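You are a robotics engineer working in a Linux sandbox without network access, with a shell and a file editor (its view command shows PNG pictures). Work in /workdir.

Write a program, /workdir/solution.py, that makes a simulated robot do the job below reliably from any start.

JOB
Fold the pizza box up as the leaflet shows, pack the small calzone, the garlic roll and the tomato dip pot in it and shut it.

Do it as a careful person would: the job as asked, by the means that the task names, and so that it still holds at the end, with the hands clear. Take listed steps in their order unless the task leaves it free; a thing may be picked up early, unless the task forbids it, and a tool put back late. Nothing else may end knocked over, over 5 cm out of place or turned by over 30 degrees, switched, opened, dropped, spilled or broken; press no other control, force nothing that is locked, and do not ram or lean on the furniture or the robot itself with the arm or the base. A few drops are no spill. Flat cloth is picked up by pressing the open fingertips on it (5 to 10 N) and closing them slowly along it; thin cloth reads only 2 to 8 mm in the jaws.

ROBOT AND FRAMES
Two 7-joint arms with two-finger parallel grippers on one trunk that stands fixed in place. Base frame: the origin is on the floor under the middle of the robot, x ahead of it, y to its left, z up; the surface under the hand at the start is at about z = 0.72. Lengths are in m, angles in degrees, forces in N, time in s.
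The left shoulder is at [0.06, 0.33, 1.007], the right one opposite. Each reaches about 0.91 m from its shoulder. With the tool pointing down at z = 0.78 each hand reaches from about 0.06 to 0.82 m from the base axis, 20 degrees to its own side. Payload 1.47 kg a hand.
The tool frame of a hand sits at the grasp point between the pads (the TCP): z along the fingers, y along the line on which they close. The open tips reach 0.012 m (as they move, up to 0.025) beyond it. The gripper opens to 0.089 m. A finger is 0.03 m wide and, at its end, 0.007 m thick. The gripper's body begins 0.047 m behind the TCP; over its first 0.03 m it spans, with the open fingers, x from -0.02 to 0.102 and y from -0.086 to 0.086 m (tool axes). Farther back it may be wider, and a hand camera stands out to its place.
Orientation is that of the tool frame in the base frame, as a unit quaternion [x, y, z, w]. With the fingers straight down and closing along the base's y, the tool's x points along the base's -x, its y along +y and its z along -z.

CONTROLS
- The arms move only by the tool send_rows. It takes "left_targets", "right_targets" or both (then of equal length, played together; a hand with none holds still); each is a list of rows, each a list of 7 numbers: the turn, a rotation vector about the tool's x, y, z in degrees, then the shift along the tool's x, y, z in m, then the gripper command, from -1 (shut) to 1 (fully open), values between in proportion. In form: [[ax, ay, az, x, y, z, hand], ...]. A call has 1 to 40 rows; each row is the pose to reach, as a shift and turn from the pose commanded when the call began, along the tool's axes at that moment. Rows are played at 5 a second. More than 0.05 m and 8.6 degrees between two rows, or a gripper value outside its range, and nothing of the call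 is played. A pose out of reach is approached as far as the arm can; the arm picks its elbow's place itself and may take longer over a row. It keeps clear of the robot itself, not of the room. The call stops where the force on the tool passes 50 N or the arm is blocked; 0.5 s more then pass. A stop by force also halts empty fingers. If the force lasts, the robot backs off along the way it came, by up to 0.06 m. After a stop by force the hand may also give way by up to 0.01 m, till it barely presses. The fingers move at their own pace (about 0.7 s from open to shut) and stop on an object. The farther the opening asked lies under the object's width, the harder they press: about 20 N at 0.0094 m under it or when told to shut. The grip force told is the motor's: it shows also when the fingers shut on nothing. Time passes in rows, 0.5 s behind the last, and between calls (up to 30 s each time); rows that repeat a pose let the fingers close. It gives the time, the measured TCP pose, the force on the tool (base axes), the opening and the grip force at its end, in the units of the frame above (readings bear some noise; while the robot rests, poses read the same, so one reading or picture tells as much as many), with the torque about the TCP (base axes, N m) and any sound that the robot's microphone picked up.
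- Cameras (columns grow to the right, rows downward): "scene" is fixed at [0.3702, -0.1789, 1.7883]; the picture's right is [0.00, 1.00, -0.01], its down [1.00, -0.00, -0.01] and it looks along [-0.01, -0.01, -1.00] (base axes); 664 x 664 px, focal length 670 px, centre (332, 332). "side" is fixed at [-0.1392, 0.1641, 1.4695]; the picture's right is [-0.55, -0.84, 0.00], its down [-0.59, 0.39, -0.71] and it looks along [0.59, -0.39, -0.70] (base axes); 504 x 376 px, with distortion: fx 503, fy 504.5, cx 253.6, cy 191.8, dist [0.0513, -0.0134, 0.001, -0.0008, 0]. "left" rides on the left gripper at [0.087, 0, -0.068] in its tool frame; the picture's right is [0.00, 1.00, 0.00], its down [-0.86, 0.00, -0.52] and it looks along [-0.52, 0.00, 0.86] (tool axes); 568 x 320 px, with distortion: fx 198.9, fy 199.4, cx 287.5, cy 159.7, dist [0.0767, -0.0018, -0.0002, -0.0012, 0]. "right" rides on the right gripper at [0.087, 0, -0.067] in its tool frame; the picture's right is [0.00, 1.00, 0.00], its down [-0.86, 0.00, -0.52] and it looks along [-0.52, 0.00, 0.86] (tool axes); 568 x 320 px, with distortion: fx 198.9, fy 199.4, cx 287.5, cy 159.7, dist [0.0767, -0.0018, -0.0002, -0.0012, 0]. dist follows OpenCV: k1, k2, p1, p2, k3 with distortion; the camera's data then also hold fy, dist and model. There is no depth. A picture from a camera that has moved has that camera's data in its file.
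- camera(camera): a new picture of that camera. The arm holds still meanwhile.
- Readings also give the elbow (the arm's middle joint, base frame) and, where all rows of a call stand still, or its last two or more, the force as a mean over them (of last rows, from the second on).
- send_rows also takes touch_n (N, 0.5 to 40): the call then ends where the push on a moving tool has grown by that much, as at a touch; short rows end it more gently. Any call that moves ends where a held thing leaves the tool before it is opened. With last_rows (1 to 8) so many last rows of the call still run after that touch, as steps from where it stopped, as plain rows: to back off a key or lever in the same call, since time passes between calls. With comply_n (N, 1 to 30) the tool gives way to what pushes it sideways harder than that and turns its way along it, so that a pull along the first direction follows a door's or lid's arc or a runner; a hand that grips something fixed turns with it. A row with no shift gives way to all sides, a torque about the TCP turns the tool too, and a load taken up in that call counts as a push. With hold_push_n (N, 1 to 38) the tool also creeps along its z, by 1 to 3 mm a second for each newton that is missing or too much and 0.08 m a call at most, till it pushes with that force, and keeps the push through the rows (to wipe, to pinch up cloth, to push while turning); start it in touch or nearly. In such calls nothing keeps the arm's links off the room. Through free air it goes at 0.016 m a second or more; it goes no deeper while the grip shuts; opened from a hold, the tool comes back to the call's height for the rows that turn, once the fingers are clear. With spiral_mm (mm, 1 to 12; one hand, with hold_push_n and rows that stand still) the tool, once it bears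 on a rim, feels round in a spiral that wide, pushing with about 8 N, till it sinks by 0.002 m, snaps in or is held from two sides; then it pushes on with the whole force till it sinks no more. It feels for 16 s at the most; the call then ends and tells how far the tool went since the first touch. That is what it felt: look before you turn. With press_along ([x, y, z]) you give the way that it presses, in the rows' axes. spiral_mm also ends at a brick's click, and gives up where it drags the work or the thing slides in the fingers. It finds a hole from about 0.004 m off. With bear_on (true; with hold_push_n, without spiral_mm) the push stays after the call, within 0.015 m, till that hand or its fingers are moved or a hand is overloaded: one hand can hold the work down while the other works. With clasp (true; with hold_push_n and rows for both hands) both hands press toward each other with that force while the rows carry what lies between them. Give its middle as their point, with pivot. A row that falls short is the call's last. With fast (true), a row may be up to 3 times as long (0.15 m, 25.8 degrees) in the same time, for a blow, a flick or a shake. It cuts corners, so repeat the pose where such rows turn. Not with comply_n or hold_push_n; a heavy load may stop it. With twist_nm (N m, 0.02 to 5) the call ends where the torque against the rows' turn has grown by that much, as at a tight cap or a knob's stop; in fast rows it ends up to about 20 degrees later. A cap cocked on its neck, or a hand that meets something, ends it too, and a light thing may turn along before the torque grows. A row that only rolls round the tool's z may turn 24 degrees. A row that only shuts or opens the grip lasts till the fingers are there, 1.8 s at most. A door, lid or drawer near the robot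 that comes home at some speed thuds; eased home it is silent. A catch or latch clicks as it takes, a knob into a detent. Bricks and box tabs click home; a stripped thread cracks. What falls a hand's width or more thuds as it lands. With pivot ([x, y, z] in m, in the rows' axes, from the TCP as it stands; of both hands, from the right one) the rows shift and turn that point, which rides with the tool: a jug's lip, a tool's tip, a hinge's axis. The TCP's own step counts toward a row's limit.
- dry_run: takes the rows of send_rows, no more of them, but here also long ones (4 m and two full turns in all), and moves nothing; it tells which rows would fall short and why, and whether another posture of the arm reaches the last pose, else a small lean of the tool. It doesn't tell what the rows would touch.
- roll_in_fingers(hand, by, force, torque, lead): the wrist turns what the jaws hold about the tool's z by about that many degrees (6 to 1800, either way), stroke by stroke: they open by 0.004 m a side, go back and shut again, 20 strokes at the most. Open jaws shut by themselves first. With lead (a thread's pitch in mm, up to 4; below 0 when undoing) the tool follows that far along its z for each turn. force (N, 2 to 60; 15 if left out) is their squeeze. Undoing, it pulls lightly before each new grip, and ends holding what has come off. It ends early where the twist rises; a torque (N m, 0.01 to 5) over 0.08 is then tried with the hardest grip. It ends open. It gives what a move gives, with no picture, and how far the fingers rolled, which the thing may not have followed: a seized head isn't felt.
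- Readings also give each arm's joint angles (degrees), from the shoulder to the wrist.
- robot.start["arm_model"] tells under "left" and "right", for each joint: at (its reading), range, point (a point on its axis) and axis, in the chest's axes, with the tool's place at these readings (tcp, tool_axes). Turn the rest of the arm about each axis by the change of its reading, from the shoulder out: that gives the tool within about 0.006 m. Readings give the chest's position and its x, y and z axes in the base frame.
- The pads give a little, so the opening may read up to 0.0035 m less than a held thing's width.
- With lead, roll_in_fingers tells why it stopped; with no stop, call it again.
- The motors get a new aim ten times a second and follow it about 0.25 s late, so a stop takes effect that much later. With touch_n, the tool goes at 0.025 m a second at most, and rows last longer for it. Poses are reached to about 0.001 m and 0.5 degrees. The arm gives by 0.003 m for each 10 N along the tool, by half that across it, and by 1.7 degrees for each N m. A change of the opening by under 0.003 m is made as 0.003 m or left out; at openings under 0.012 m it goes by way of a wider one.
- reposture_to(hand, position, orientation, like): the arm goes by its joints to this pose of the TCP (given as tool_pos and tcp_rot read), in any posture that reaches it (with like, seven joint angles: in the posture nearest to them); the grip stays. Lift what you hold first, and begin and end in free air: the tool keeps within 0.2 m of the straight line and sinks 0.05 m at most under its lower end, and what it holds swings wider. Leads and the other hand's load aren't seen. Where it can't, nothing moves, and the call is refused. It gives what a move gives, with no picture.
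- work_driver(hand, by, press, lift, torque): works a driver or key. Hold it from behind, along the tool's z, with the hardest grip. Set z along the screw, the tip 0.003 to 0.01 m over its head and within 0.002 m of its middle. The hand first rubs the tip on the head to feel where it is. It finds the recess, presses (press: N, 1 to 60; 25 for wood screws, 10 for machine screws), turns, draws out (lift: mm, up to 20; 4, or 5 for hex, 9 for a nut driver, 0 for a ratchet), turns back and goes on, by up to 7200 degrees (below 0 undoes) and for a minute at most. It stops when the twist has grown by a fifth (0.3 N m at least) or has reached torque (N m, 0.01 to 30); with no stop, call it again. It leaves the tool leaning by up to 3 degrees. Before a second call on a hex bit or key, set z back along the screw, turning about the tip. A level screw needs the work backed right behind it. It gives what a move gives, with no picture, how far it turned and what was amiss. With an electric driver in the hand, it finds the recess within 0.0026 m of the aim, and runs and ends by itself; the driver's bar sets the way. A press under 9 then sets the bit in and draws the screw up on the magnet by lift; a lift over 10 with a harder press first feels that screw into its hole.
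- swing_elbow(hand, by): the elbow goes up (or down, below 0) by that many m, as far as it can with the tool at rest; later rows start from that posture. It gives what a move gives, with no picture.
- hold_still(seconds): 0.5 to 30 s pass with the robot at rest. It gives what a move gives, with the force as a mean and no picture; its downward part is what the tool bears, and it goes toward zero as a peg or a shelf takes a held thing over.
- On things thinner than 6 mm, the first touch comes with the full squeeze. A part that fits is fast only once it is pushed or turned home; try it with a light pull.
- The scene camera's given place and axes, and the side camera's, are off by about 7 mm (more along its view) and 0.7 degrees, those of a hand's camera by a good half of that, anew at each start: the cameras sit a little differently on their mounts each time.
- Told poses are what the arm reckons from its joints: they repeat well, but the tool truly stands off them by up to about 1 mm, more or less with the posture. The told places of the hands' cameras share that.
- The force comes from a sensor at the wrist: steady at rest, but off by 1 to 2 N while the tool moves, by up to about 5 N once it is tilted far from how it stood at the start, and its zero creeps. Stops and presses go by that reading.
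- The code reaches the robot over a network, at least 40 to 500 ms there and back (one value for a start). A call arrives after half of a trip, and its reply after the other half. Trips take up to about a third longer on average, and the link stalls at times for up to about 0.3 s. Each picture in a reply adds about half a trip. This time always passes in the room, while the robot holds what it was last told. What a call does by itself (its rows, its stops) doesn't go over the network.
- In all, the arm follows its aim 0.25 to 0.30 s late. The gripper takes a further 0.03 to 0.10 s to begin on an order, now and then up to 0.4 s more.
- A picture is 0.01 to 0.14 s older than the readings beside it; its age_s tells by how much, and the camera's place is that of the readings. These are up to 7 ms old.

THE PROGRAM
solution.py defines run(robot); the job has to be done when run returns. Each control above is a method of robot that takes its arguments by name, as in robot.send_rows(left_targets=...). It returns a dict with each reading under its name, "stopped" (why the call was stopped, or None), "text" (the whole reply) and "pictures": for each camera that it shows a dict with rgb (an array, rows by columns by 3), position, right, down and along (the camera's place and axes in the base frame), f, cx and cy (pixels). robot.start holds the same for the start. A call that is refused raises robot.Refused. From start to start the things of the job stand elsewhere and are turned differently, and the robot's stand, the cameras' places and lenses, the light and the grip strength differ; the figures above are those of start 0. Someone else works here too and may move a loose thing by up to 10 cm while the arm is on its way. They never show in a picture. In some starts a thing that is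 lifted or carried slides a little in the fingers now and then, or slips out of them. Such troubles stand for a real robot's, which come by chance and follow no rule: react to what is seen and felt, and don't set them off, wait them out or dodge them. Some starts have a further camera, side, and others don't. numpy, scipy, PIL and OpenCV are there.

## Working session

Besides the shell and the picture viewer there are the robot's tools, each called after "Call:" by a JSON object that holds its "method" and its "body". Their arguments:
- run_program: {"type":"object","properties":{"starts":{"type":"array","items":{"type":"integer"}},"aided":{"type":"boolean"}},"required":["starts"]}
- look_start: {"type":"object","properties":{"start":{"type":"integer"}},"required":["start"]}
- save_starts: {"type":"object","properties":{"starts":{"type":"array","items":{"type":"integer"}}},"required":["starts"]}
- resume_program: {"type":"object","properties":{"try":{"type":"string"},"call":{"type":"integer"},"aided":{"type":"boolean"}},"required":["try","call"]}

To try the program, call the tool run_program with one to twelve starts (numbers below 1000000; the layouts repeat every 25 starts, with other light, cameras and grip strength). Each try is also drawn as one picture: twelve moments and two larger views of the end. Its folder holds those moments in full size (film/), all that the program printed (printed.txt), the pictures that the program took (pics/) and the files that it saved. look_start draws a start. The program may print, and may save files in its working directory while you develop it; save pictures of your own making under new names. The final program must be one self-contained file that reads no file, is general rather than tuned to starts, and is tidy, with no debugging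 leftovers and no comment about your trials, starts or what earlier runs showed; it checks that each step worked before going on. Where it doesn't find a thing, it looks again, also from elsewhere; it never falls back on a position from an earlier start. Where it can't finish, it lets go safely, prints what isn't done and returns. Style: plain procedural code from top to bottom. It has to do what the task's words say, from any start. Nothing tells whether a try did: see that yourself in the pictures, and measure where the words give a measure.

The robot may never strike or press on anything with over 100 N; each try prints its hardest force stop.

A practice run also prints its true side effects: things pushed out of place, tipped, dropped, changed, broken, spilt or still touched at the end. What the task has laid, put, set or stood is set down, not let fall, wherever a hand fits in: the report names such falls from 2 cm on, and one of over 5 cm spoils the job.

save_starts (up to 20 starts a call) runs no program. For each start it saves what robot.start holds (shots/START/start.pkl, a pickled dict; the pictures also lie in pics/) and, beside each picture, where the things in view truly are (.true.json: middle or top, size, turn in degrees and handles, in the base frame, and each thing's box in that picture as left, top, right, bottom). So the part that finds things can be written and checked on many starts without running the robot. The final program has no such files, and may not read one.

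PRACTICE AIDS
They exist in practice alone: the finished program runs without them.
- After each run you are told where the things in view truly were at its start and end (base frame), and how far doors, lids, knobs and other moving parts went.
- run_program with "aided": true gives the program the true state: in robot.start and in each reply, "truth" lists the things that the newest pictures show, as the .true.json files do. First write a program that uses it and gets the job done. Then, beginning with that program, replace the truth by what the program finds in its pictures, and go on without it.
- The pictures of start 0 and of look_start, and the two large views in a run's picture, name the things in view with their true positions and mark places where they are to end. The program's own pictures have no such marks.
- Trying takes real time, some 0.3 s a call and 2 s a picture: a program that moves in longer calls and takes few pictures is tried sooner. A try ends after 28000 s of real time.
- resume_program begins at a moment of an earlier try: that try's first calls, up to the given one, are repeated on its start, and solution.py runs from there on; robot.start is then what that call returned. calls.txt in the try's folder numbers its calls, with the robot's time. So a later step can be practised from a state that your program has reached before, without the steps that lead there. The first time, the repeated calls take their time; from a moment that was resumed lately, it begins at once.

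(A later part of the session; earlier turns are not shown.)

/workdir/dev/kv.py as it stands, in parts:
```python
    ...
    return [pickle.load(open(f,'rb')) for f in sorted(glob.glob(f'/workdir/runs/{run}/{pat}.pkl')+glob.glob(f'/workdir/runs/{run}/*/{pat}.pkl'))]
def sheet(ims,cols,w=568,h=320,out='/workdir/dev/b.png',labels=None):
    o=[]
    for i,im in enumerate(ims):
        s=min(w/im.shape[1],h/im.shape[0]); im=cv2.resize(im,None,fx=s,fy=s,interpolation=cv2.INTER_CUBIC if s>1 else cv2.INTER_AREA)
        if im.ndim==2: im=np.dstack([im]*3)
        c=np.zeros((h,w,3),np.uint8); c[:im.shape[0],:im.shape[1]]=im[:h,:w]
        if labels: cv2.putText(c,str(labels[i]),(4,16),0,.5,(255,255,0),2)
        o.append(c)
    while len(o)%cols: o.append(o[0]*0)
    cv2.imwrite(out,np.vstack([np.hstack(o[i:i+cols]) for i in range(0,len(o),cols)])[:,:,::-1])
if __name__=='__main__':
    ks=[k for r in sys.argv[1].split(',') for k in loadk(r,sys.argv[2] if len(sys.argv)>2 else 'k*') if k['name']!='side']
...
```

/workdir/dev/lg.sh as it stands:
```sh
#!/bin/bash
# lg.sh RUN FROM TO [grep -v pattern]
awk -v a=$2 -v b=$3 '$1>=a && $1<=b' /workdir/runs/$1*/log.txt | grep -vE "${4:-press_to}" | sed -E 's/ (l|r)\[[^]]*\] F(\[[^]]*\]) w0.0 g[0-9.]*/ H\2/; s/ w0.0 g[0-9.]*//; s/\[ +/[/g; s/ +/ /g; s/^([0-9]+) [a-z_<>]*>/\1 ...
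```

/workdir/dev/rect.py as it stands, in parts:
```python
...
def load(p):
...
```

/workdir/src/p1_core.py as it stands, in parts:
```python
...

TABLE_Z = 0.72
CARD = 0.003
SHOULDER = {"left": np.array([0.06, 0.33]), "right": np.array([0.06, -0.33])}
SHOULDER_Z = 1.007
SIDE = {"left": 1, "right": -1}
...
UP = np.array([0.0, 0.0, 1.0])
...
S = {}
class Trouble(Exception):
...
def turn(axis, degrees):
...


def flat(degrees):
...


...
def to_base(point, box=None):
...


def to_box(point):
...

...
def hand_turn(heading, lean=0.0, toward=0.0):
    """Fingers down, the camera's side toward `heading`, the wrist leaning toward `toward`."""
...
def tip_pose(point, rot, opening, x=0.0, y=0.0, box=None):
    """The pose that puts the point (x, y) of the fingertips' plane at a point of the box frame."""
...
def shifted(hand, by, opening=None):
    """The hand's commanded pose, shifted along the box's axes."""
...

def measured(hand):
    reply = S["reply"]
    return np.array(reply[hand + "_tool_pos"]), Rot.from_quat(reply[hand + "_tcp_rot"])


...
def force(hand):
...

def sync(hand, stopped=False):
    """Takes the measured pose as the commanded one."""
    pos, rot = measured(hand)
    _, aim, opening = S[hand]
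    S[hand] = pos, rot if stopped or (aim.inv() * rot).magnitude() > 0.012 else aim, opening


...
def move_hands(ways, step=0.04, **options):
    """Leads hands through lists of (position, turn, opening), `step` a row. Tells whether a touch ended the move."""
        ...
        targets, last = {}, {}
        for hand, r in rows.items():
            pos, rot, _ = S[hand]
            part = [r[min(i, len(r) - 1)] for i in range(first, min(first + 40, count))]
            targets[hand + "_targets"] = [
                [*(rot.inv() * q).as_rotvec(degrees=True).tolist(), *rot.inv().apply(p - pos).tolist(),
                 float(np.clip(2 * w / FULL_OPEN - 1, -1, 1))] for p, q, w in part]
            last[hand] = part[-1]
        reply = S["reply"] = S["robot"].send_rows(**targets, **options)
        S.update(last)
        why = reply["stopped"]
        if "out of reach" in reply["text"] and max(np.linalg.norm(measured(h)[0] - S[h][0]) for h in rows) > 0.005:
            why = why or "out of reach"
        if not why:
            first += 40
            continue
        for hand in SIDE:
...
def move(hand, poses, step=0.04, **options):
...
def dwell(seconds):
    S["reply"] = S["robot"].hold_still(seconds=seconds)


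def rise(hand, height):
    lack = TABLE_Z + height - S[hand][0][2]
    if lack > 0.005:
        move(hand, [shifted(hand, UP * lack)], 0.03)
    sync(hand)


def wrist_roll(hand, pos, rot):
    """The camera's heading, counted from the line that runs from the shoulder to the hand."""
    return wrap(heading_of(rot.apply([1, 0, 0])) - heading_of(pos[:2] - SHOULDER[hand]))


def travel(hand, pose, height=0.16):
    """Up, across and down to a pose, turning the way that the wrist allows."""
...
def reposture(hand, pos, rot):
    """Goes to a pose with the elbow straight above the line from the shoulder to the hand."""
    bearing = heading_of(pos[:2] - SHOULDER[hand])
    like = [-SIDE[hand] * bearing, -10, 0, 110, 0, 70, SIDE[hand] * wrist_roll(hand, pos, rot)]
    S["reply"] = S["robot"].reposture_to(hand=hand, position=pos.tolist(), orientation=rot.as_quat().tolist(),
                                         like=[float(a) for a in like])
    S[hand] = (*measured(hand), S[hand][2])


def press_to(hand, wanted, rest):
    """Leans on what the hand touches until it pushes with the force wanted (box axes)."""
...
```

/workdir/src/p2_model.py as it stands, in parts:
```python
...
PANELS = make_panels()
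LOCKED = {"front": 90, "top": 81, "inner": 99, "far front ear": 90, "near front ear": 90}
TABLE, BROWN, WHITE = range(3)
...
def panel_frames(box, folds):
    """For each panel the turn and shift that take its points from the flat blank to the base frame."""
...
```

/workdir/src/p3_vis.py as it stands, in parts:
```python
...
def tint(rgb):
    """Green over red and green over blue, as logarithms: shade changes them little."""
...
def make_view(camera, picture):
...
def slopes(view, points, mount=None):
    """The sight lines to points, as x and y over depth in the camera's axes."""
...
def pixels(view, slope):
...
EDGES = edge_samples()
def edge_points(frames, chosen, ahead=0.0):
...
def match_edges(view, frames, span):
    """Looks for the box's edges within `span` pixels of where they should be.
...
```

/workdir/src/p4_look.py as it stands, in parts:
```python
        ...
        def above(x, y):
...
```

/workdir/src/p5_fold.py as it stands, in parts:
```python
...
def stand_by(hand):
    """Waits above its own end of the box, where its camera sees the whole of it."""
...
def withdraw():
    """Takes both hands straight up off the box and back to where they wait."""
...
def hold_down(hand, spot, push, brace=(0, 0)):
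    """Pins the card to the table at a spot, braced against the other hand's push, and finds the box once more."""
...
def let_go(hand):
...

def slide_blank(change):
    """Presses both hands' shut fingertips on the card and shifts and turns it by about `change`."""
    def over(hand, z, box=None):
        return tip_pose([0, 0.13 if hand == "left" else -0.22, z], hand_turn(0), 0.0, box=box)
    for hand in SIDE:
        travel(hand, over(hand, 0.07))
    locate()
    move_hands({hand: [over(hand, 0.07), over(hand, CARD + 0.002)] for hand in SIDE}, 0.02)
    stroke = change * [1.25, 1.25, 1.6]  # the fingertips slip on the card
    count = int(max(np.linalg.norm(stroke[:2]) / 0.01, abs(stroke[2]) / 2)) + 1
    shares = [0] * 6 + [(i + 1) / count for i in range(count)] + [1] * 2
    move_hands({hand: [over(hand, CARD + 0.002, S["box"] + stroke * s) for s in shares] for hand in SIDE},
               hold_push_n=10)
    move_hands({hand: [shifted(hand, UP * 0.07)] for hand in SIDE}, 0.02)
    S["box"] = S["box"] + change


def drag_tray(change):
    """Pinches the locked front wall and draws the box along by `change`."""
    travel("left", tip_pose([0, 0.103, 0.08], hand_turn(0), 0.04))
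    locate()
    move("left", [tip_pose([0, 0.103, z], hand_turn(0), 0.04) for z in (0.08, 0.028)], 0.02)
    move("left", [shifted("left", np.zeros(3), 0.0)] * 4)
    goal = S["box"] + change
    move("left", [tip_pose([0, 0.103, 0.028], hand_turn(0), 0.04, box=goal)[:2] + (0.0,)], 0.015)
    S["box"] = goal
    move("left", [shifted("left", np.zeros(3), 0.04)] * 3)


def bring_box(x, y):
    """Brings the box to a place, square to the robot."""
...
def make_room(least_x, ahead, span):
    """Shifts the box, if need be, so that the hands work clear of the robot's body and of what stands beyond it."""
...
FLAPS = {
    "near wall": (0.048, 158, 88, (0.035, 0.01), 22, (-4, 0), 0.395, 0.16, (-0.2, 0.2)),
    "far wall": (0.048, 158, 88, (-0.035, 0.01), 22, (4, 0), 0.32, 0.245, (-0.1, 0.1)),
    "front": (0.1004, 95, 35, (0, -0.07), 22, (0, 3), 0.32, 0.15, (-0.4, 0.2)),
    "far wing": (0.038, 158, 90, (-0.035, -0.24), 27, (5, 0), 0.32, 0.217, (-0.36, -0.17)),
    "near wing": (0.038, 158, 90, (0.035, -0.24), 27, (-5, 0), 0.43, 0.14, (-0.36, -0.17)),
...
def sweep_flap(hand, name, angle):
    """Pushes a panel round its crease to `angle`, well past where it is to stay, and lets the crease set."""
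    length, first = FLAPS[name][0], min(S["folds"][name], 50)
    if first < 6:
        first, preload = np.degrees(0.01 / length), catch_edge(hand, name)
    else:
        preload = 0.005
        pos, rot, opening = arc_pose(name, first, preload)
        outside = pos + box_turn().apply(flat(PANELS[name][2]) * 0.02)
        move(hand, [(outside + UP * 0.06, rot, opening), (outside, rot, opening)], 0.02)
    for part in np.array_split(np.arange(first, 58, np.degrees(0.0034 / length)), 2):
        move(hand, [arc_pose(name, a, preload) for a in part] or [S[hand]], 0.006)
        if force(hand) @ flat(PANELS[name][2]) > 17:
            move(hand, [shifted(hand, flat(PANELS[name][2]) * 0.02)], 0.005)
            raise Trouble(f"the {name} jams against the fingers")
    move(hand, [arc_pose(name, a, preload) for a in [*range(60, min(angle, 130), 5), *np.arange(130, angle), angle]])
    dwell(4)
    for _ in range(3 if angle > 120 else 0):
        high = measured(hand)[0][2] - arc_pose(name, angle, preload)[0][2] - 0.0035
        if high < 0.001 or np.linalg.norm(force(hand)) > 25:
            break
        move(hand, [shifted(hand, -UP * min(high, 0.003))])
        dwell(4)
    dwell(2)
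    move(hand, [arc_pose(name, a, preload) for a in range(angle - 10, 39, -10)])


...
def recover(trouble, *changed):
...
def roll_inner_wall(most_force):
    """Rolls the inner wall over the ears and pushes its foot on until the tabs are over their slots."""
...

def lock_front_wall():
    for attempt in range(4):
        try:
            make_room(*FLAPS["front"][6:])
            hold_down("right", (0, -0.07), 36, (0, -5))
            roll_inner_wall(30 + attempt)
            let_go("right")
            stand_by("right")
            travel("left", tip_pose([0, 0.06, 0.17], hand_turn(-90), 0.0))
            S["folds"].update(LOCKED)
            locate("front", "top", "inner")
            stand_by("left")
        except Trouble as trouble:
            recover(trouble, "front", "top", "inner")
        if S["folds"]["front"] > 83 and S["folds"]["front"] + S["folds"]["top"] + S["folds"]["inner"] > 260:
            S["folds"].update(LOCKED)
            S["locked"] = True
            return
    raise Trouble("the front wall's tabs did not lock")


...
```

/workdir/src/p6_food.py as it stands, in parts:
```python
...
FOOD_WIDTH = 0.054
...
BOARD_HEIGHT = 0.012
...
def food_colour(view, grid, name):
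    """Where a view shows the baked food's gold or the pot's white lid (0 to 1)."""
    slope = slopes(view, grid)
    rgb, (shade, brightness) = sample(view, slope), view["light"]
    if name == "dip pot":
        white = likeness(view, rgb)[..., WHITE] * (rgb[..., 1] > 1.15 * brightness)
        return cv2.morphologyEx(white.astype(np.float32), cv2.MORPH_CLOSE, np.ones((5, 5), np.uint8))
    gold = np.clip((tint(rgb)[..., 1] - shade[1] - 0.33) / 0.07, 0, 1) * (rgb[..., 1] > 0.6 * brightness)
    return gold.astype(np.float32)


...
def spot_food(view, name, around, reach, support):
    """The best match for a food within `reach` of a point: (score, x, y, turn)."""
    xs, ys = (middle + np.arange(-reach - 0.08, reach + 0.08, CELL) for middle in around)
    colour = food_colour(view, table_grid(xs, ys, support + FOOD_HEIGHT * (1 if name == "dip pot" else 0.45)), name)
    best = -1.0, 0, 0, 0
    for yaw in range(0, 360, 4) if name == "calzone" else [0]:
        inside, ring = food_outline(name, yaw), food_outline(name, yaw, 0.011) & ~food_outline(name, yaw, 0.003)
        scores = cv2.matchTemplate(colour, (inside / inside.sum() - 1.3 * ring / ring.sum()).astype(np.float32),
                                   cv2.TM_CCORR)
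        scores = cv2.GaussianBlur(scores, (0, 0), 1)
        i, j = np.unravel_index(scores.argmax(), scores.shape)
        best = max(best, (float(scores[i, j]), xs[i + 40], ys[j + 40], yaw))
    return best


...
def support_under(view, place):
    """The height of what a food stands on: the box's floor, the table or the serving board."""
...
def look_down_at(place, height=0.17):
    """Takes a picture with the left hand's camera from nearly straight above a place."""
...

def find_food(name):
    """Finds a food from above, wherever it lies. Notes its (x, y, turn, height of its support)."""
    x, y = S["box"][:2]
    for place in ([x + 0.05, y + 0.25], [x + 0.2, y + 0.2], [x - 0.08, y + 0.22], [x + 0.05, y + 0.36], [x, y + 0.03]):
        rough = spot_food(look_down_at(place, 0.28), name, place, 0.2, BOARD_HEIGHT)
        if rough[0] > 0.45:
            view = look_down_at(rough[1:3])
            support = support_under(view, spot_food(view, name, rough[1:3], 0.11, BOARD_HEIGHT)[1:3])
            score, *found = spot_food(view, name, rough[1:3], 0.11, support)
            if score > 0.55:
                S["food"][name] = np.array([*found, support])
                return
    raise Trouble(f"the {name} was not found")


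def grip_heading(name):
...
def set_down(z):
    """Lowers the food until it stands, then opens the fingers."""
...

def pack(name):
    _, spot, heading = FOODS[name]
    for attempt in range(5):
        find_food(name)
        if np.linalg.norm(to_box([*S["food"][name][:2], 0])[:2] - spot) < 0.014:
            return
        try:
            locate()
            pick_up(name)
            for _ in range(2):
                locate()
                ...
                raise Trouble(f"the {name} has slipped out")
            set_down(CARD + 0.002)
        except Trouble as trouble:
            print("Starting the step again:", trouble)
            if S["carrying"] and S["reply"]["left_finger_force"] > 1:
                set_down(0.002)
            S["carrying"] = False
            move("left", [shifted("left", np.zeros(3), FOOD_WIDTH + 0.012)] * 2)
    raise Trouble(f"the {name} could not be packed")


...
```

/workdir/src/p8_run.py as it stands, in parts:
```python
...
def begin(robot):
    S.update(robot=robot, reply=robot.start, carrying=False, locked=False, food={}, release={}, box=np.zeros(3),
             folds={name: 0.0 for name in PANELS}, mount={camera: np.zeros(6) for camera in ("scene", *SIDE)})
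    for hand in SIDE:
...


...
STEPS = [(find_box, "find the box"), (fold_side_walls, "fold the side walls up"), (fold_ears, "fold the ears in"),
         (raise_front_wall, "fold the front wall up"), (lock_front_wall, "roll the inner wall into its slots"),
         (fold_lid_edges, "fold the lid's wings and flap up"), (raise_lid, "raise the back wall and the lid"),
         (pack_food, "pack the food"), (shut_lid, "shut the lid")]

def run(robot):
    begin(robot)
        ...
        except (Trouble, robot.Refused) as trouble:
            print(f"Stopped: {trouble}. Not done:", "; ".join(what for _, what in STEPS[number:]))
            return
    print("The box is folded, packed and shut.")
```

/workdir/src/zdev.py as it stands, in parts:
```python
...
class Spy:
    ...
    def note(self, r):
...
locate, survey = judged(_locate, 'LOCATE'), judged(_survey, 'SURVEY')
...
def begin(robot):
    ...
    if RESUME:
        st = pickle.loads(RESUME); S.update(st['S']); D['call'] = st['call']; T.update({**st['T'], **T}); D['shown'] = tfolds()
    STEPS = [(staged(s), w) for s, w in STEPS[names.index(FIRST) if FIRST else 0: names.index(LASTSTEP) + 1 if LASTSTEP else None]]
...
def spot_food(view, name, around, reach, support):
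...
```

```bash
cd /workdir; W=190 dev/lg.sh 049 570 597 "press_to|rise" ; python3 - <<'E'
import json,glob,numpy as np
for s in range(25):
    f=glob.glob(f'/workdir/shots/{s}/**/*scene*.true.json',recursive=True)[0]
    t=json.load(open(f)); t=t if isinstance(t,list) else t.get('things',t)
    b=[x for x in t if x['name']=='pizza box'][0]; c=np.array(b['centre'][:2]); a=np.radians(b['yaw']-180); R=np.array([[np.cos(a),-np.sin(a)],[np.sin(a),np.cos(a)]])
    r=c+R@[.08,-.22]; l=c+R@[-.06,.14]
    print(s,c,round((b['yaw'])%360-180),round(np.linalg.norm(r-[.06,-.33]),2),round(np.linalg.norm(l-[.06,.33]),2),end=' | ')
E
```

```text
572 LOCATE [0.436 -0.103 -0.077] [0.87] err[-1.3 -0. 0.1] top:81/77 inner:99/102 0.3s
573 lift_lid H[-2.6 -0.2 21.3] r*[-0.1 -354.1 72.9] F[-0.1 0.3 0.9] w70.5 
574 lift_lid H[-3. 0.4 22.3] r*[-0. -354.6 23.3] F[-0.1 0.3 0.5] w70.5 
575 lift_lid H[-2.3 -0.6 21. ] r*[1.2 -353.7 20.3] F[-1.4 2.6 8.7] w3.2 g17.5 flap=101
576 lift_lid H[-2.3 -0.5 21.2] r*[-0.2 -245.9 204.5] F[1.3 0.9 -0.2] w3.2 g17.1 lid=14 flap=102
577 lift_lid H[-2.5 -0.4 21.4] 
578 lift_lid H[-2.4 -0. 21.4] r*[-0.3 -341.2 82.3] F[-0.2 0.8 0.5] w69.9 lid=-2 flap=60
579 lift_lid H[-2.4 -0.3 21.4] r*[-0. -318.2 126.5] F[0.4 0.8 0.7] w69.9 
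581 travel H[-2.2 -0.2 21.3] j[16 32 30 125 51 10 -102] r*[0.2 -403.6 88.2] F[-0.3 0.4 0.8] w50.0 j[-6 3 -19 139 1 39 64] 
582 push_back_wall_up H[-2.6 0.2 21.7] r*[-0.3 -403.1 7.9] F[-0.4 0.8 0.4] w50.0 
583 push_back_wall_up H[-2.4 0.1 21.1] r*[1.3 -169.5 124. ] F[-1. -2.5 4.9] w50.0 lid=10
584 push_back_wall_up H[-2.2 0.1 21.1] r*[1. -117.2 57.7] F[0.2 -3.4 2. ] w50.5 g0.4 back=90 lid=5 fbe=90 nbe=90
585 push_back_wall_up H[-2.3 0.3 21.5] 
586 push_back_wall_up H[-2.3 0.1 21.7] r*[0.2 -334.9 100.2] F[-0.1 0.3 0.7] w50.0 lid=0
587 let_go l*[0.9 32.5 14.7] F[-1.3 0.1 0.2] 
590 travel l*[40.2 219.6 200. ] F[0.5 1.2 0.4] j[18 1 9 120 0 59 27] back=44
592 travel r*[40.1 -379.6 259.6] F[-0.4 0.5 0.7] j[20 -8 -38 118 -5 69 -16] 
595 LOCATE [0.436 -0.102 -0.011] [0.89] err[-0.8 4.5 -0. ] top:81/77 inner:99/102 back:33/44 1.1s
595 ===== pack_food
596 travel l*[14.9 250.5 268.2] F[0.3 0.8 0.1] w88.8 j[17 -9 8 121 1 68 24] 
597 SPOT calzone 0.91 [0.524 0.096 184. ] 0.012 err[-0. -1.] z0.028 yaw-84.0 tilt0
0 [ 0.404 -0.229] -14 0.39 0.52 | 1 [ 0.381 -0.164] 35 0.51 0.46 | 2 [ 0.329 -0.142] -4 0.34 0.39 | 3 [ 0.468 -0.197] -7 0.47 0.53 | 4 [ 0.474 -0.188] -3 0.49 0.52 | 5 [ 0.377 -0.135] 18 0.46 0.41 | 6 [ 0.343 -0.137] 3 0.38 0.39 | 7 [ 0.402 -0.208] -17 0.37 0.51 | 8 [ 0.417 -0.244] -4 0.44 0.53 | 9 [ 0.331 -0.115] 2 0.36 0.37 | 10 [ 0.458 -0.191] -28 0.38 0.55 | 11 [ 0.407 -0.069] 11 0.47 0.38 | 12 [ 0.559 -0.191] -19 0.51 0.61 | 13 [ 0.508 -0.178] 11 0.57 0.53 | 14 [ 0.354 -0.168] -9 0.35 0.43 | 15 [ 0.403 -0.017] 28 0.54 0.34 | 16 [ 0.372 -0.083] 5 0.41 0.37 | 17 [ 0.382 -0.148] 9 0.44 0.42 | 18 [ 0.411 -0.223] 5 0.46 0.5 | 19 [ 0.435 -0.202] -7 0.44 0.51 | 20 [0.485 0.022] -15 0.46 0.43 | 21 [ 0.375 -0.103] 4 0.41 0.39 | 22 [ 0.514 -0.112] 14 0.59 0.48 | 23 [ 0.416 -0.182] -12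 0.4 0.49 | 24 [ 0.466 -0.155] -20 0.41 0.52 | 
```

```bash
cd /workdir/src; python3 - <<'E'
import re
def sub(f,a,b):
    s=open(f).read(); assert s.count(a)==1,(f,a,s.count(a)); open(f,'w').write(s.replace(a,b))
def fn(f,name,new):
    s=open(f).read(); m=re.search(r'^def '+name+r'\(.*?(?=^\n\n|\Z)',s,re.S|re.M); assert m,name
    open(f,'w').write(s[:m.start()]+new.strip('\n')+'\n'+s[m.end():])
open('/workdir/dev/ed.py','w').write('''import re,os
os.chdir('/workdir/src')
def sub(f,a,b):
    s=open(f).read(); assert s.count(a)==1,(f,a,s.count(a)); open(f,'w').write(s.replace(a,b))
def fn(f,name,new):
    s=open(f).read(); m=re.search(r'^def '+name+r'\\(.*?(?=^\\n\\n|\\Z)',s,re.S|re.M); assert m,name
    open(f,'w').write(s[:m.start()]+new.strip('\\n')+'\\n'+s[m.end():])
''')
sub('p1_core.py','''def measured(hand):''','''def carried(hand, box):
    """The hand's commanded pose, taken along with the box to another place."""
    pos, rot, opening = S[hand]
    return to_base(to_box(pos), box), turn(UP, box[2] - S["box"][2]) * rot, opening


def measured(hand):''')
sub('p1_core.py','''def sync(hand, stopped=False):''','''def note(reply):
    S["reply"] = reply
    S["clicks"] += " ".join(re.findall("heard:.*", reply["text"])).count("click")
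    return reply


def sync(hand, stopped=False):''')
sub('p1_core.py','''reply = S["reply"] = S["robot"].send_rows(**targets, **options)''','''reply = note(S["robot"].send_rows(**targets, **options))''')
sub('p1_core.py','''S["reply"] = S["robot"].hold_still(seconds=seconds)''','''note(S["robot"].hold_still(seconds=seconds))''')
sub('p1_core.py','''    S["reply"] = S["robot"].reposture_to(hand=hand, position=pos.tolist(), orientation=rot.as_quat().tolist(),
                                         like=[float(a) for a in like])''','''    note(S["robot"].reposture_to(hand=hand, position=pos.tolist(), orientation=rot.as_quat().tolist(),
                                 like=[float(a) for a in like]))''')
fn('p1_core.py','rise','''
def rise(hand, height):
    """Goes straight up, as far as the arm reaches."""
    lack = TABLE_Z + height - S[hand][0][2]
    try:
        if lack > 0.005:
            move(hand, [shifted(hand, UP * lack)], 0.03)
    except Trouble as trouble:
        if "reach" not in str(trouble):
            raise
    sync(hand)
''')
fn('p5_fold.py','slide_blank','''
def slide_blank(change):
    """Presses both hands' shut fingertips on the card and shifts and turns it by about `change`."""
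    spots = {"left": (0, 0.13 if S["folds"]["front"] < 10 else 0.05),
             "right": (np.clip(0.41 - to_base([0, -0.22, 0])[0], 0, 0.07), -0.22)}
    def over(hand, z):
        return tip_pose([*spots[hand], z], hand_turn(0), 0.0)
    for hand in SIDE:
        travel(hand, over(hand, 0.07))
    locate()
    move_hands({hand: [over(hand, 0.07)] + [over(hand, CARD + 0.004)] * 2 for hand in SIDE}, 0.02)
    rest = {hand: force(hand) for hand in SIDE}
    move_hands({hand: [over(hand, CARD - 0.001)] for hand in SIDE}, 0.002)
    for hand in SIDE:
        press_to(hand, UP * -12, rest[hand])
    stroke = change * [1.15, 1.15, 1.5]  # the fingertips slip on the card
    count = int(max(np.linalg.norm(stroke[:2]) / 0.01, abs(stroke[2]) / 2)) + 1
    move_hands({hand: [carried(hand, S["box"] + stroke * min(i / count, 1)) for i in range(1, count + 3)]
                for hand in SIDE})
    move_hands({hand: [shifted(hand, UP * z) for z in (0.004, 0.008, 0.07)] for hand in SIDE}, 0.02)
    S["box"] = S["box"] + change


def pinch_front_wall(z):
    """Takes the rolled front wall between the left fingers, their tips at height z."""
    travel("left", tip_pose([0, 0.103, 0.08], hand_turn(0), 0.04), 0.12)
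    locate()
    move("left", [tip_pose([0, 0.103, height], hand_turn(0), 0.04) for height in (0.08, z)], 0.02)
    move("left", [shifted("left", np.zeros(3), 0.0)] * 5)
''')
fn('p5_fold.py','drag_tray','''
def drag_tray(change):
    """Draws the box along by its locked front wall."""
    pinch_front_wall(0.028)
    move("left", [carried("left", S["box"] + change)], 0.015)
    S["box"] = S["box"] + change
    move("left", [shifted("left", np.zeros(3), 0.04)] * 3)
''')
sub('p5_fold.py','flat(PANELS[name][2]) > 17:','flat(PANELS[name][2]) > 24:')
fn('p5_fold.py','lock_front_wall','''
def seat_tabs():
    """Pinches the wall's foot, which brings the tabs over their slots, and presses them home from above."""
    def on_top(z):
        return tip_pose([0, 0.1025, z], hand_turn(-90), 0.0)
    pinch_front_wall(0.007)
    move("left", [shifted("left", np.zeros(3), 0.04)] * 3)
    travel("left", on_top(0.08), 0.1)
    locate()
    move("left", [on_top(0.058)] * 2, 0.01)
    rest = force("left")
    for z in np.arange(0.052, 0.03, -0.002):
        move("left", [on_top(z)] * 3)
        if (force("left") - rest)[2] > 22:
            break
    move("left", [on_top(0.07)], 0.004)


def front_wall_is_rolled():
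    travel("left", tip_pose([0, 0.06, 0.17], hand_turn(-90), 0.0))
    S["folds"].update(LOCKED)
    locate("front", "top", "inner")
    return S["folds"]["front"] > 83 and S["folds"]["front"] + S["folds"]["top"] + S["folds"]["inner"] > 258


def lock_front_wall():
    """The step has worked when the inner wall is seen to stand and both tabs have been heard to click."""
    rolled, clicks = False, S["clicks"]
    for attempt in range(5):
        try:
            if not rolled:
                make_room(*FLAPS["front"][6:])
                hold_down("right", (0, -0.07), 36, (0, -5))
                roll_inner_wall(27 + attempt)
                let_go("right")
                stand_by("right")
            rolled = front_wall_is_rolled()
            if rolled:
                S["folds"].update(LOCKED)
                seat_tabs()
                rolled = front_wall_is_rolled()
            stand_by("left")
        except Trouble as trouble:
            recover(trouble, "front", "top", "inner")
        if rolled and S["clicks"] >= clicks + 2:
            S["folds"].update(LOCKED)
            S["locked"] = True
            return
    raise Trouble("the front wall's tabs did not lock")
''')
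sub('p2_model.py','"top": 81, "inner": 99,','"top": 87, "inner": 92,')
sub('p8_run.py','carrying=False, locked=False,','carrying=False, locked=False, clicks=0,')
sub('zdev.py',"S.update(st['S']);","S.update(st['S']);")
# food
sub('p6_food.py','''    gold = np.clip((tint(rgb)[..., 1] - shade[1] - 0.33) / 0.07, 0, 1) * (rgb[..., 1] > 0.6 * brightness)
    return gold.astype(np.float32)''','''    over_red, over_blue = np.moveaxis(tint(rgb) - shade, -1, 0)
    gold = np.clip((over_blue - 0.33) / 0.07, 0, 1) * (over_red > -0.45) * (rgb[..., 1] > 0.6 * brightness)
    return gold.astype(np.float32)''')
sub('p6_food.py','''    best = -1.0, 0, 0, 0
''','''    on_table = np.outer(xs > S["edge"], ys < S["wall"] + TABLE_LENGTH)[40:-40, 40:-40]
    best = -1.0, 0, 0, 0
''')
sub('p6_food.py','scores = cv2.GaussianBlur(scores, (0, 0), 1)','scores = cv2.GaussianBlur(scores, (0, 0), 1) * on_table')
sub('p1_core.py','TABLE_Z = 0.72\n','TABLE_Z = 0.72\nTABLE_LENGTH = 1.0\n')
fn('p6_food.py','find_food','''
def find_food(name):
    """Finds a food from above, wherever it lies. Notes its (x, y, turn, height of its support)."""
    places = [S["box"][:2] + by for by in ([0.05, 0.25], [0.2, 0.2], [-0.08, 0.22], [0.05, 0.36], [0, 0.03])]
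    for place in [S["food"][name][:2]] * (name in S["food"]) + places if name in S["food"] else places:
        rough = spot_food(look_down_at(place, 0.28), name, place, 0.2, BOARD_HEIGHT)
        if rough[0] > 0.52:
            view = look_down_at(rough[1:3])
            support = support_under(view, spot_food(view, name, rough[1:3], 0.11, BOARD_HEIGHT)[1:3])
            score, *found = spot_food(view, name, rough[1:3], 0.11, support)
            if score > 0.6:
                S["food"][name] = np.array([*found, support])
                return
    raise Trouble(f"the {name} was not found")
'''.replace('''    for place in [S["food"][name][:2]] * (name in S["food"]) + places if name in S["food"] else places:''','''    if name in S["food"]:
        places.insert(0, S["food"][name][:2])
    for place in places:'''))
sub('p6_food.py','''            set_down(CARD + 0.002)
''','''            set_down(CARD + 0.002)
            S["food"][name][:2] = S["left"][0][:2]
''')
sub('p8_run.py','''            print(f"Stopped: {trouble}. Not done:", "; ".join(what for _, what in STEPS[number:]))
            return''','''            print(f"Stopped: {trouble}. Not done:", "; ".join(what for _, what in STEPS[number:]))
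            give_up()
            return''')
sub('p8_run.py','''def run(robot):''','''def give_up():
    """Sets down what is held and takes the hands clear."""
    try:
        release_food()
        withdraw()
    except (Trouble, S["robot"].Refused) as trouble:
        print("The hands are not clear:", trouble)


def run(robot):''')
sub('p6_food.py','''            if S["carrying"] and S["reply"]["left_finger_force"] > 1:
                set_down(0.002)
            S["carrying"] = False
            move("left", [shifted("left", np.zeros(3), FOOD_WIDTH + 0.012)] * 2)
''','''            release_food()
''')
sub('p6_food.py','''def pack(name):''','''def release_food():
    """Sets down whatever the left fingers still hold, and opens them."""
    if S["carrying"] and S["reply"]["left_finger_force"] > 1:
        set_down(0.002)
    S["carrying"] = False
    if S["left"][2] > FOOD_WIDTH / 2:
        move("left", [shifted("left", np.zeros(3), max(S["left"][2], FOOD_WIDTH + 0.012))] * 2)


def pack(name):''')
E
python3 - <<'E'
import json,glob,collections
c=collections.Counter()
for s in range(25):
    n=set()
    for f in glob.glob(f'/workdir/shots/{s}/**/*.true.json',recursive=True):
        t=json.load(open(f)); t=t if isinstance(t,list) else t.get('things',t)
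        n|={x['name'] for x in t if not x['name'].startswith('pizza')}
    c.update(n)
print(c)
E
cd /workdir/src; ./mk.py dev
```

```text
Counter({'garlic roll': 25, 'tomato dip pot': 25, 'serving board': 25, 'small calzone': 25, 'folded red t-shirt': 16, 'box leaflet': 6})
1456 lines
```

Call:
{"method": "run_program", "body": {"starts": [0], "aided": true}}

```text
start 0: the program ran to its end; ended at 1191 s after 773 calls; force stops 0; side effects: none; picture: runs/052_start0/film.png
truly, at the start (base frame, m): pizza box middle [0.404, -0.229, 0.721], turned 166.0 degrees; small calzone middle [0.524, 0.097, 0.748], turned -84.0 degrees; pizza box inside top [0.404, -0.231, 0.723], turned 166.0 degrees; garlic roll middle [0.405, 0.086, 0.748], turned 96.0 degrees; tomato dip pot middle [0.323, 0.078, 0.748], turned -84.0 degrees; pizza box left side middle [0.526, -0.26, 0.721], turned to 0.0 degrees (shut 90.0, open 0.0); serving board middle [0.44, 0.089, 0.726], turned -84.0 degrees; box leaflet middle [0.797, -0.219, 0.853], turned -76.0 degrees; pizza box left back ear middle [0.494, -0.387, 0.721], turned to 0.0 degrees (shut 90.0, open 0.0); pizza box left front ear middle [0.559, -0.132, 0.721], turned to -0.0 degrees (shut 90.0, open 0.0); pizza box inner wall middle [0.45, -0.05, 0.721], turned to 0.0 degrees (shut 90.0, open 0.0); pizza box back wall middle [0.372, -0.356, 0.721], turned to 0.0 degrees (shut 90.0, open 0.0); pizza box wall top middle [0.444, -0.076, 0.721], turned to -0.0 degrees (shut 90.0, open 0.0); pizza box front wall middle [0.437, -0.103, 0.721], turned to -0.0 degrees (shut 90.0, open 0.0); pizza box right front ear middle [0.316, -0.07, 0.721], turned to -0.0 degrees (shut 90.0, open 0.0); pizza box left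 lid wing middle [0.453, -0.51, 0.721], turned to 0.0 degrees (shut 90.0, open 0.0)
truly, at the end (base frame, m): pizza box middle [0.438, -0.102, 0.721], turned 180.0 degrees; small calzone middle [0.435, -0.146, 0.739], turned -90.0 degrees; pizza box inside top [0.438, -0.103, 0.723], turned 180.0 degrees; garlic roll middle [0.477, -0.063, 0.739], turned 11.0 degrees; tomato dip pot middle [0.399, -0.063, 0.739], turned 0.0 degrees; pizza box lid flap middle [0.438, -0.234, 0.98], turned to 4.3 degrees (shut 90.0, open 0.0); pizza box lid middle [0.438, -0.238, 0.859], turned to 42.4 degrees (shut 90.0, open 0.0); pizza box left lid wing middle [0.535, -0.219, 0.862], turned to 90.3 degrees (shut 90.0, open 0.0); pizza box right lid wing middle [0.342, -0.219, 0.862], turned to 92.7 degrees (shut 90.0, open 0.0); pizza box wall top middle [0.438, 0.002, 0.77], turned to 87.3 degrees (shut 90.0, open 0.0); serving board middle [0.44, 0.089, 0.726], turned -84.0 degrees; pizza box back wall middle [0.438, -0.224, 0.74], turned to 48.7 degrees (shut 90.0, open 0.0); pizza box front wall middle [0.438, 0.005, 0.746], turned to 89.4 degrees (shut 90.0, open 0.0); pizza box left front ear middle [0.51, 0.002, 0.745], turned to 89.6 degrees (shut 90.0, open 0.0); pizza box left back ear middle [0.512, -0.205, 0.745], turned to 88.8 degrees (shut 90.0, open 0.0); pizza box inner wall middle [0.438, -0.002, 0.746], turned to 91.8 degrees (shut 90.0, open 0.0)
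truly, parts that move: pizza box left side turns from 90 (shut) to 0 (open) degrees: 0 at the start, 0 to 158.3 on the way, 90.3 at the end; pizza box left back ear turns from 90 (shut) to 0 (open) degrees: 0 at the start, -70.5 to 151.5 on the way, 88.8 at the end; pizza box left front ear turns from 90 (shut) to 0 (open) degrees: -0 at the start, -70.6 to 149.4 on the way, 89.6 at the end; pizza box inner wall turns from 90 (shut) to 0 (open) degrees: 0 at the start, 0 to 109.7 on the way, 91.8 at the end; pizza box back wall turns from 90 (shut) to 0 (open) degrees: 0 at the start, -0.2 to 90.5 on the way, 48.7 at the end; pizza box wall top turns from 90 (shut) to 0 (open) degrees: -0 at the start, -0 to 97.9 on the way, 87.3 at the end; pizza box front wall turns from 90 (shut) to 0 (open) degrees: -0 at the start, -0 to 90.6 on the way, 89.4 at the end; pizza box right front ear turns from 90 (shut) to 0 (open) degrees: -0 at the start, -72.4 to 150.2 on the way, 89.6 at the end
0 find_box [  0.4   -0.23 -14.39] e[0.3 0.4 0.1] el0.27 
15 side_walls [ 0.41 -0.24 -0.02] e[0.4 0.8 0.1] el0.16 fw=94 ffe=-39 fbe=-39 nw=94 nfe=-40 nbe=-40
134 fold_ears [ 0.41 -0.24  0.18] e[0.6 0.8 0.1] el0.19 fw=89 ffe=88 fbe=89 nw=89 nfe=88 nbe=88
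238 front_wall [ 0.41 -0.24  0.29] e[0.2 0.9 0.1] el0.19 front=50
285 front_wall [ 0.41 -0.24  0.59] e[0.1 0.5 0.2] el0.19 front=89 top=89 inner=90 ffe=90
358 _lid_edges [ 0.44 -0.1  -0.33] e[1.2 0.4 0.2] el0.36 flap=59 fw=94 nw=99
513 raise_lid [ 0.44 -0.1  -0.06] e[2.  4.7 0.2] el0.38 back=44 nbe=90
551 pack_food [ 0.44 -0.1  -0.23] e[0.5 4.8 0.3] el0.38 back=34
Starting the step again: the box was not recognised in the pictures
Starting the step again: the box was not recognised in the pictures
Starting the step again: the box was not recognised in the pictures
682 shut_lid [ 0.44 -0.1  -0.15] e[1.4 0.5 0.3] el0.36 back=49 lid=42 flap=4 fw=90 nw=93
Stopped: the lid does not stay shut. Not done: shut the lid
```

View /workdir/runs/052_start0/film.png

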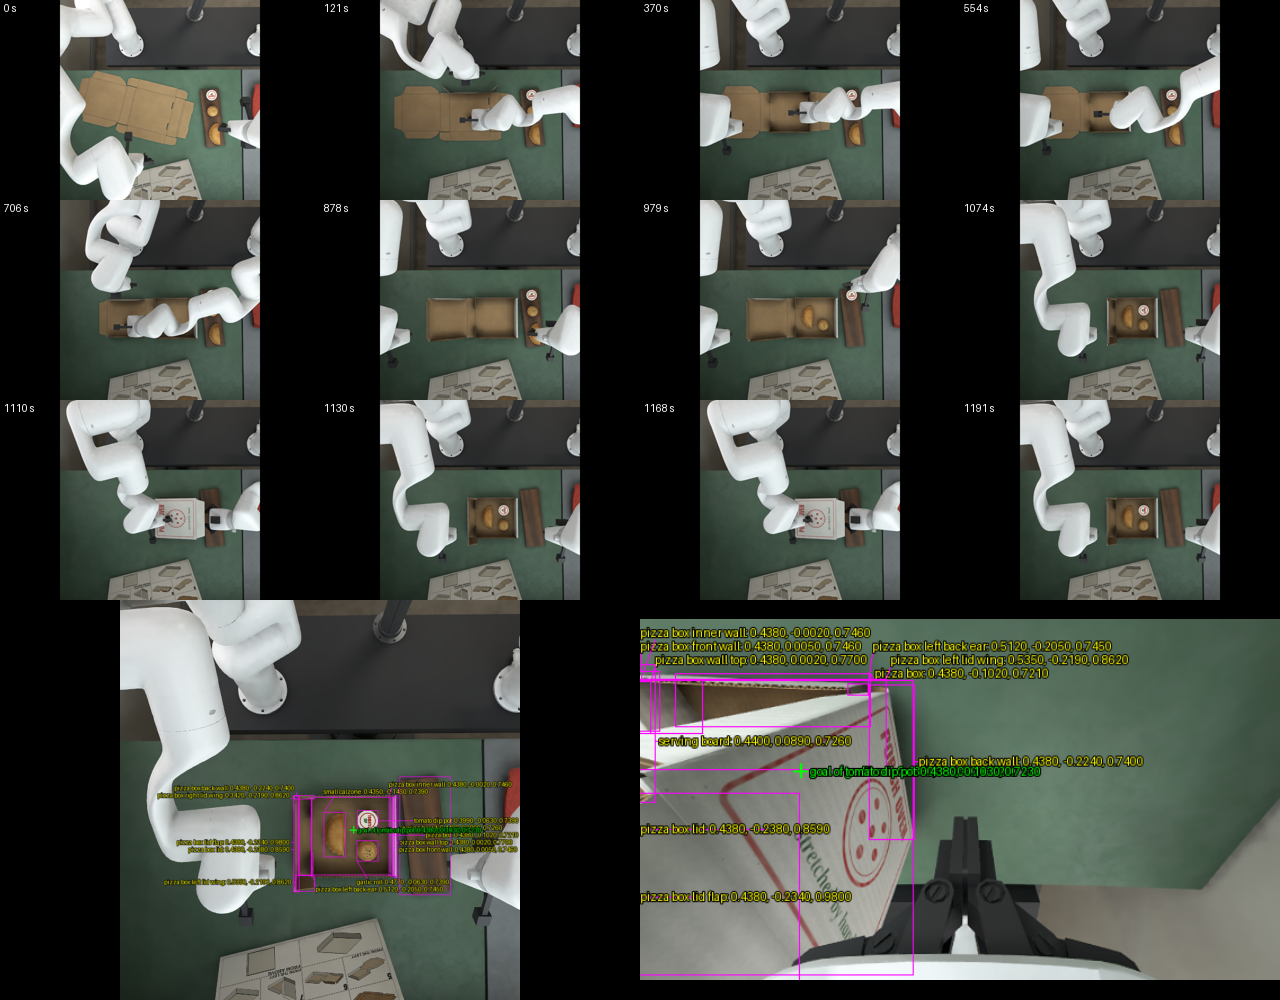

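```bash
cd /workdir; W=190 dev/lg.sh 052 682 735 "press_to|rise"; W=190 dev/lg.sh 052 551 682 "press_to|rise|travel|grip_gently" | grep -E "LOCATE|SPOT|!" | cut -c1-110
```

```text
682 SPOT dip pot 0.84 [0.403 -0.064 0. ] 0.012 err[4. -0.] z0.019 yaw0.0 tilt0
682 SPOT dip pot 0.89 [0.399 -0.064 0. ] 0.003 err[-0. -0.] z0.019 yaw0.0 tilt0
682 ===== shut_lid
683 travel l*[-0.3 171.7 81.2] F[-1.8 -0.4 0. ] w50.0 j[17 9 5 139 70 39 52] 
684 travel r*[-1. -413.2 96.5] F[-0.5 0.2 1.4] w80.5 j[8 17 -45 125 33 62 -58] 
687 LOCATE [0.438 -0.103 -0.297] [0.54, 0.54] err[0.7 -0.5 -0.3] 3.2s
688 bring_lid_over l*[-0.7 120.7 32.3] F[-1.8 -0.5 0.3] w50.0 
689 bring_lid_over r*[1.2 -85. 193.9] F[-0.5 -0.7 0.8] w80.5 lid=21
690 bring_lid_over r*[1.3 -75.2 55.7] F[-0. 0.6 2.7] w80.7 g0.9 back=90 lid=73 fbe=90 nbe=90
702 LOCATE [0.438 -0.103 -0.297] [0.23, 0.23, 0.25, 0.25, 0.23, 0.23, 0.23, 0.23] err[0.8 -0.5 -0.3] 12.4s
706 travel l*[39.5 219.9 200.6] F[0.1 0.9 0.2] j[20 2 7 119 0 60 27] 
708 travel r*[38.9 -219.1 200.3] F[-0. 0.8 0.8] j[23 -9 -21 130 -4 59 5] back=49 lid=43
711 LOCATE [0.437 -0.103 -0.085] [0.7, 0.7] err[0.3 -0.2 -0.1] back:31/49 lid:63/43 flap:8/11 7.0s
712 travel l*[-0.7 171.7 80.1] F[-1.9 -0.9 0.3] w50.0 j[16 9 6 140 70 38 52] 
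714 travel r*[0. -217.5 205.9] F[-0.2 0.2 1. ] w79.9 j[26 -16 -35 137 14 60 -15] 
717 LOCATE [0.438 -0.103 -0.145] [0.71, 0.71] err[1.2 -0.4 -0.1] 3.3s
718 bring_lid_over l*[0.3 121.8 33.7] F[-2.1 -0.1 0.3] w50.0 
719 bring_lid_over r*[-0.1 -91.1 197.1] F[-0.3 0.2 0.9] w79.9 lid=51
720 bring_lid_over r*[0.1 -77.2 56. ] F[-0.4 -0.9 2.2] w80.7 g0.4 back=90 lid=71 fbe=90 nbe=90
732 LOCATE [0.438 -0.103 -0.145] [0.14, 0.14, 0.14, 0.14, 0.14, 0.14, 0.15, 0.15] err[1.3 -0.5 -0.1] 11.6s
551 LOCATE [0.437 -0.103 -0.061] [0.9] err[-0.4 4.7 -0.2] back:33/44 1.2s
553 SPOT calzone 0.92 [0.525 0.097 188. ] 0.012 err[1. 0.] z0.028 yaw-84.0 tilt0
555 SPOT calzone 0.91 [0.527 0.095 184. ] 0.012 err[3. -2.] z0.028 yaw-84.0 tilt0
555 SPOT calzone 0.91 [0.527 0.095 184. ] 0.012 err[3. -2.] z0.028 yaw-84.0 tilt0
557 SPOT garlic roll 0.90 [0.407 0.087 0. ] 0.012 err[2. 1.] z0.028 yaw96.0 tilt0
559 SPOT garlic roll 0.89 [0.405 0.085 0. ] 0.012 err[-0. -1.] z0.028 yaw96.0 tilt0
559 SPOT garlic roll 0.89 [0.405 0.085 0. ] 0.012 err[-0. -1.] z0.028 yaw96.0 tilt0
561 SPOT dip pot 0.89 [0.325 0.077 0. ] 0.012 err[2. -1.] z0.028 yaw-84.0 tilt0
563 SPOT dip pot 0.88 [0.325 0.077 0. ] 0.012 err[2. -1.] z0.028 yaw-84.0 tilt0
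563 SPOT dip pot 0.88 [0.325 0.077 0. ] 0.012 err[2. -1.] z0.028 yaw-84.0 tilt0
565 SPOT calzone 0.92 [0.525 0.095 184. ] 0.012 err[1. -2.] z0.028 yaw-84.0 tilt0
567 SPOT calzone 0.91 [0.527 0.095 184. ] 0.012 err[3. -2.] z0.028 yaw-84.0 tilt0
567 SPOT calzone 0.91 [0.527 0.095 184. ] 0.012 err[3. -2.] z0.028 yaw-84.0 tilt0
570 LOCATE [0.437 -0.103 -0.074] [0.9] err[-0.3 4.8 -0.2] back:33/44 0.5s
572 SPOT calzone 0.87 [0.533 0.097 188. ] 0.012 err[9. 0.] z0.028 yaw-84.0 tilt0
587 LOCATE [0.437 -0.103 -0.12 ] [0.83] err[0. 4.6 -0.3] back:33/44 0.4s
591 LOCATE [0.437 -0.102 -0.163] [0.68, 0.68] err[0.1 0.1 -0.1] 3.0s
598 SPOT calzone 0.93 [0.436 -0.147 180. ] 0.012 err[2. -2.] z0.019 yaw-90.0 tilt0
600 SPOT calzone 0.89 [0.438 -0.147 180. ] 0.012 err[4. -2.] z0.019 yaw-90.0 tilt0
600 SPOT calzone 0.93 [0.436 -0.147 180. ] 0.003 err[2. -2.] z0.019 yaw-90.0 tilt0
602 SPOT garlic roll 0.89 [0.405 0.085 0. ] 0.012 err[-0. -1.] z0.028 yaw96.0 tilt0
604 SPOT garlic roll 0.89 [0.405 0.085 0. ] 0.012 err[-0. -1.] z0.028 yaw96.0 tilt0
604 SPOT garlic roll 0.89 [0.405 0.085 0. ] 0.012 err[-0. -1.] z0.028 yaw96.0 tilt0
607 LOCATE [0.437 -0.103 -0.194] [0.92] err[0.3 -0.2 -0.2] 0.4s
609 SPOT garlic roll 0.89 [0.407 0.087 0. ] 0.012 err[2. 1.] z0.028 yaw96.0 tilt0
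632 LOCATE [0.437 -0.103 -0.206] [0.77] err[0.3 -0.1 -0.2] 0.4s
636 LOCATE [0.437 -0.102 -0.131] [0.75] err[-0. 0.3 -0.1] 0.4s
643 SPOT garlic roll 0.91 [0.478 -0.065 0. ] 0.012 err[1. -1.] z0.019 yaw11.0 tilt0
645 SPOT garlic roll 0.90 [0.478 -0.063 0. ] 0.012 err[1. 1.] z0.019 yaw11.0 tilt0
645 SPOT garlic roll 0.92 [0.476 -0.063 0. ] 0.003 err[-1. 1.] z0.019 yaw11.0 tilt0
647 SPOT dip pot 0.89 [0.325 0.077 0. ] 0.012 err[2. -1.] z0.028 yaw-84.0 tilt0
649 SPOT dip pot 0.89 [0.325 0.077 0. ] 0.012 err[2. -1.] z0.028 yaw-84.0 tilt0
649 SPOT dip pot 0.89 [0.325 0.077 0. ] 0.012 err[2. -1.] z0.028 yaw-84.0 tilt0
652 LOCATE [0.438 -0.103 -0.219] [0.89] err[0.4 -0.4 -0.2] 0.4s
654 SPOT dip pot 0.88 [0.325 0.075 0. ] 0.012 err[2. -3.] z0.028 yaw-84.0 tilt0
669 LOCATE [0.437 -0.103 -0.225] [0.88] err[0.4 -0.3 -0.2] 0.4s
673 LOCATE [0.438 -0.103 -0.232] [0.86] err[0.5 -0.8 -0.2] 0.4s
680 SPOT dip pot 0.87 [0.401 -0.064 0. ] 0.012 err[2. -0.] z0.019 yaw0.0 tilt0
682 SPOT dip pot 0.84 [0.403 -0.064 0. ] 0.012 err[4. -0.] z0.019 yaw0.0 tilt0
682 SPOT dip pot 0.89 [0.399 -0.064 0. ] 0.003 err[-0. -0.] z0.019 yaw0.0 tilt0
```

```bash
cd /workdir; cat > dev/lv.py <<'E'
"""helpers: exec(open('dev/lv.py').read()); rec=load(run,call); vs=views(rec); sheet(vs)"""
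import glob,pickle,sys
exec(''.join(open(f).read() for f in sorted(glob.glob('/workdir/src/p[0-9]*.py'))))
np.set_printoptions(precision=4,suppress=True,linewidth=200)
def load(run,call,kind='L'): return pickle.load(open(glob.glob(f'/workdir/runs/{run}*/{kind}{call:04d}.pkl')[0],'rb'))
def view_of(sh):
    S['reply']=sh['reply']; p=dict(sh['pic']); p['rgb']=cv2.imdecode(p['rgb'],1); v=make_view(sh['name'],p); v['raw']=p['rgb']; return v
def views(rec,which='before',first=0,n=3):
    S.clear(); S.update(pickle.loads(pickle.dumps(rec[which]))); return [view_of(s) for s in rec['shots'][first:first+n]]
def draw(v,span=3,raw=False):
    im=(v['raw']*.45+v['rgb']*.55).astype(np.uint8); im=cv2.resize(im,None,fx=2,fy=2)
    if raw: return im
    fr=panel_frames(S['box'],S['folds']); ch,t,n,c=match_edges(v,fr,span)
    al=pixels(v,slopes(v,edge_points(fr,np.arange(len(EDGES[0])))))
    for p in al[::2]: cv2.circle(im,tuple(((p+.25)*2).astype(int)),1,(0,0,255),-1)
    for p in pixels(v,t): cv2.circle(im,tuple(((p+.25)*2).astype(int)),1,(255,255,0),-1)
    cv2.putText(im,f"{v['camera']} {len(ch)}/{c}",(5,25),0,.9,(255,0,255),2); return im
def sheet(vs,out='/workdir/dev/b.png',**k):
    ims=[draw(v,**k) for v in vs]; sc=[i for i,v in zip(ims,vs) if v['camera']=='scene']; hs=[cv2.resize(i,(710,400),interpolation=cv2.INTER_AREA) for i,v in zip(ims,vs) if v['camera']!='scene']
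    cols=[]
    if sc:
        v=[v for v in vs if v['camera']=='scene'][0]; c=(pixels(v,slopes(v,to_base([0,-.08,0])))*2).astype(int); x0=np.clip(c[0]-330,0,1328-660); y0=np.clip(c[1]-400,0,1328-800); cols.append(sc[0][y0:y0+800,x0:x0+660])
    hs+= [np.zeros((400,710,3),np.uint8)]*(len(hs)%2); cols+=[np.vstack(hs[i:i+2]) for i in range(0,len(hs),2)]
    cv2.imwrite(out,np.hstack(cols)[...,::-1])
if __name__=='__main__' and len(sys.argv)>2 and sys.argv[0].endswith('lv.py'):
    rec=load(sys.argv[1],int(sys.argv[2])); vs=views(rec,sys.argv[3] if len(sys.argv)>3 else 'after'); print({k:round(float(a)) for k,a in S['folds'].items()},S['box']); sheet(vs)
E
python3 dev/lv.py 052 702
```

```text
{'base': 0, 'front': 90, 'top': 87, 'inner': 92, 'back': 90, 'lid': 75, 'flap': 61, 'far wall': 91, 'far front ear': 90, 'far back ear': 91, 'far tab': 0, 'far wing': 95, 'near wall': 90, 'near front ear': 90, 'near back ear': 88, 'near tab': 0, 'near wing': 101} [ 0.4378 -0.1031 -0.2966]
```

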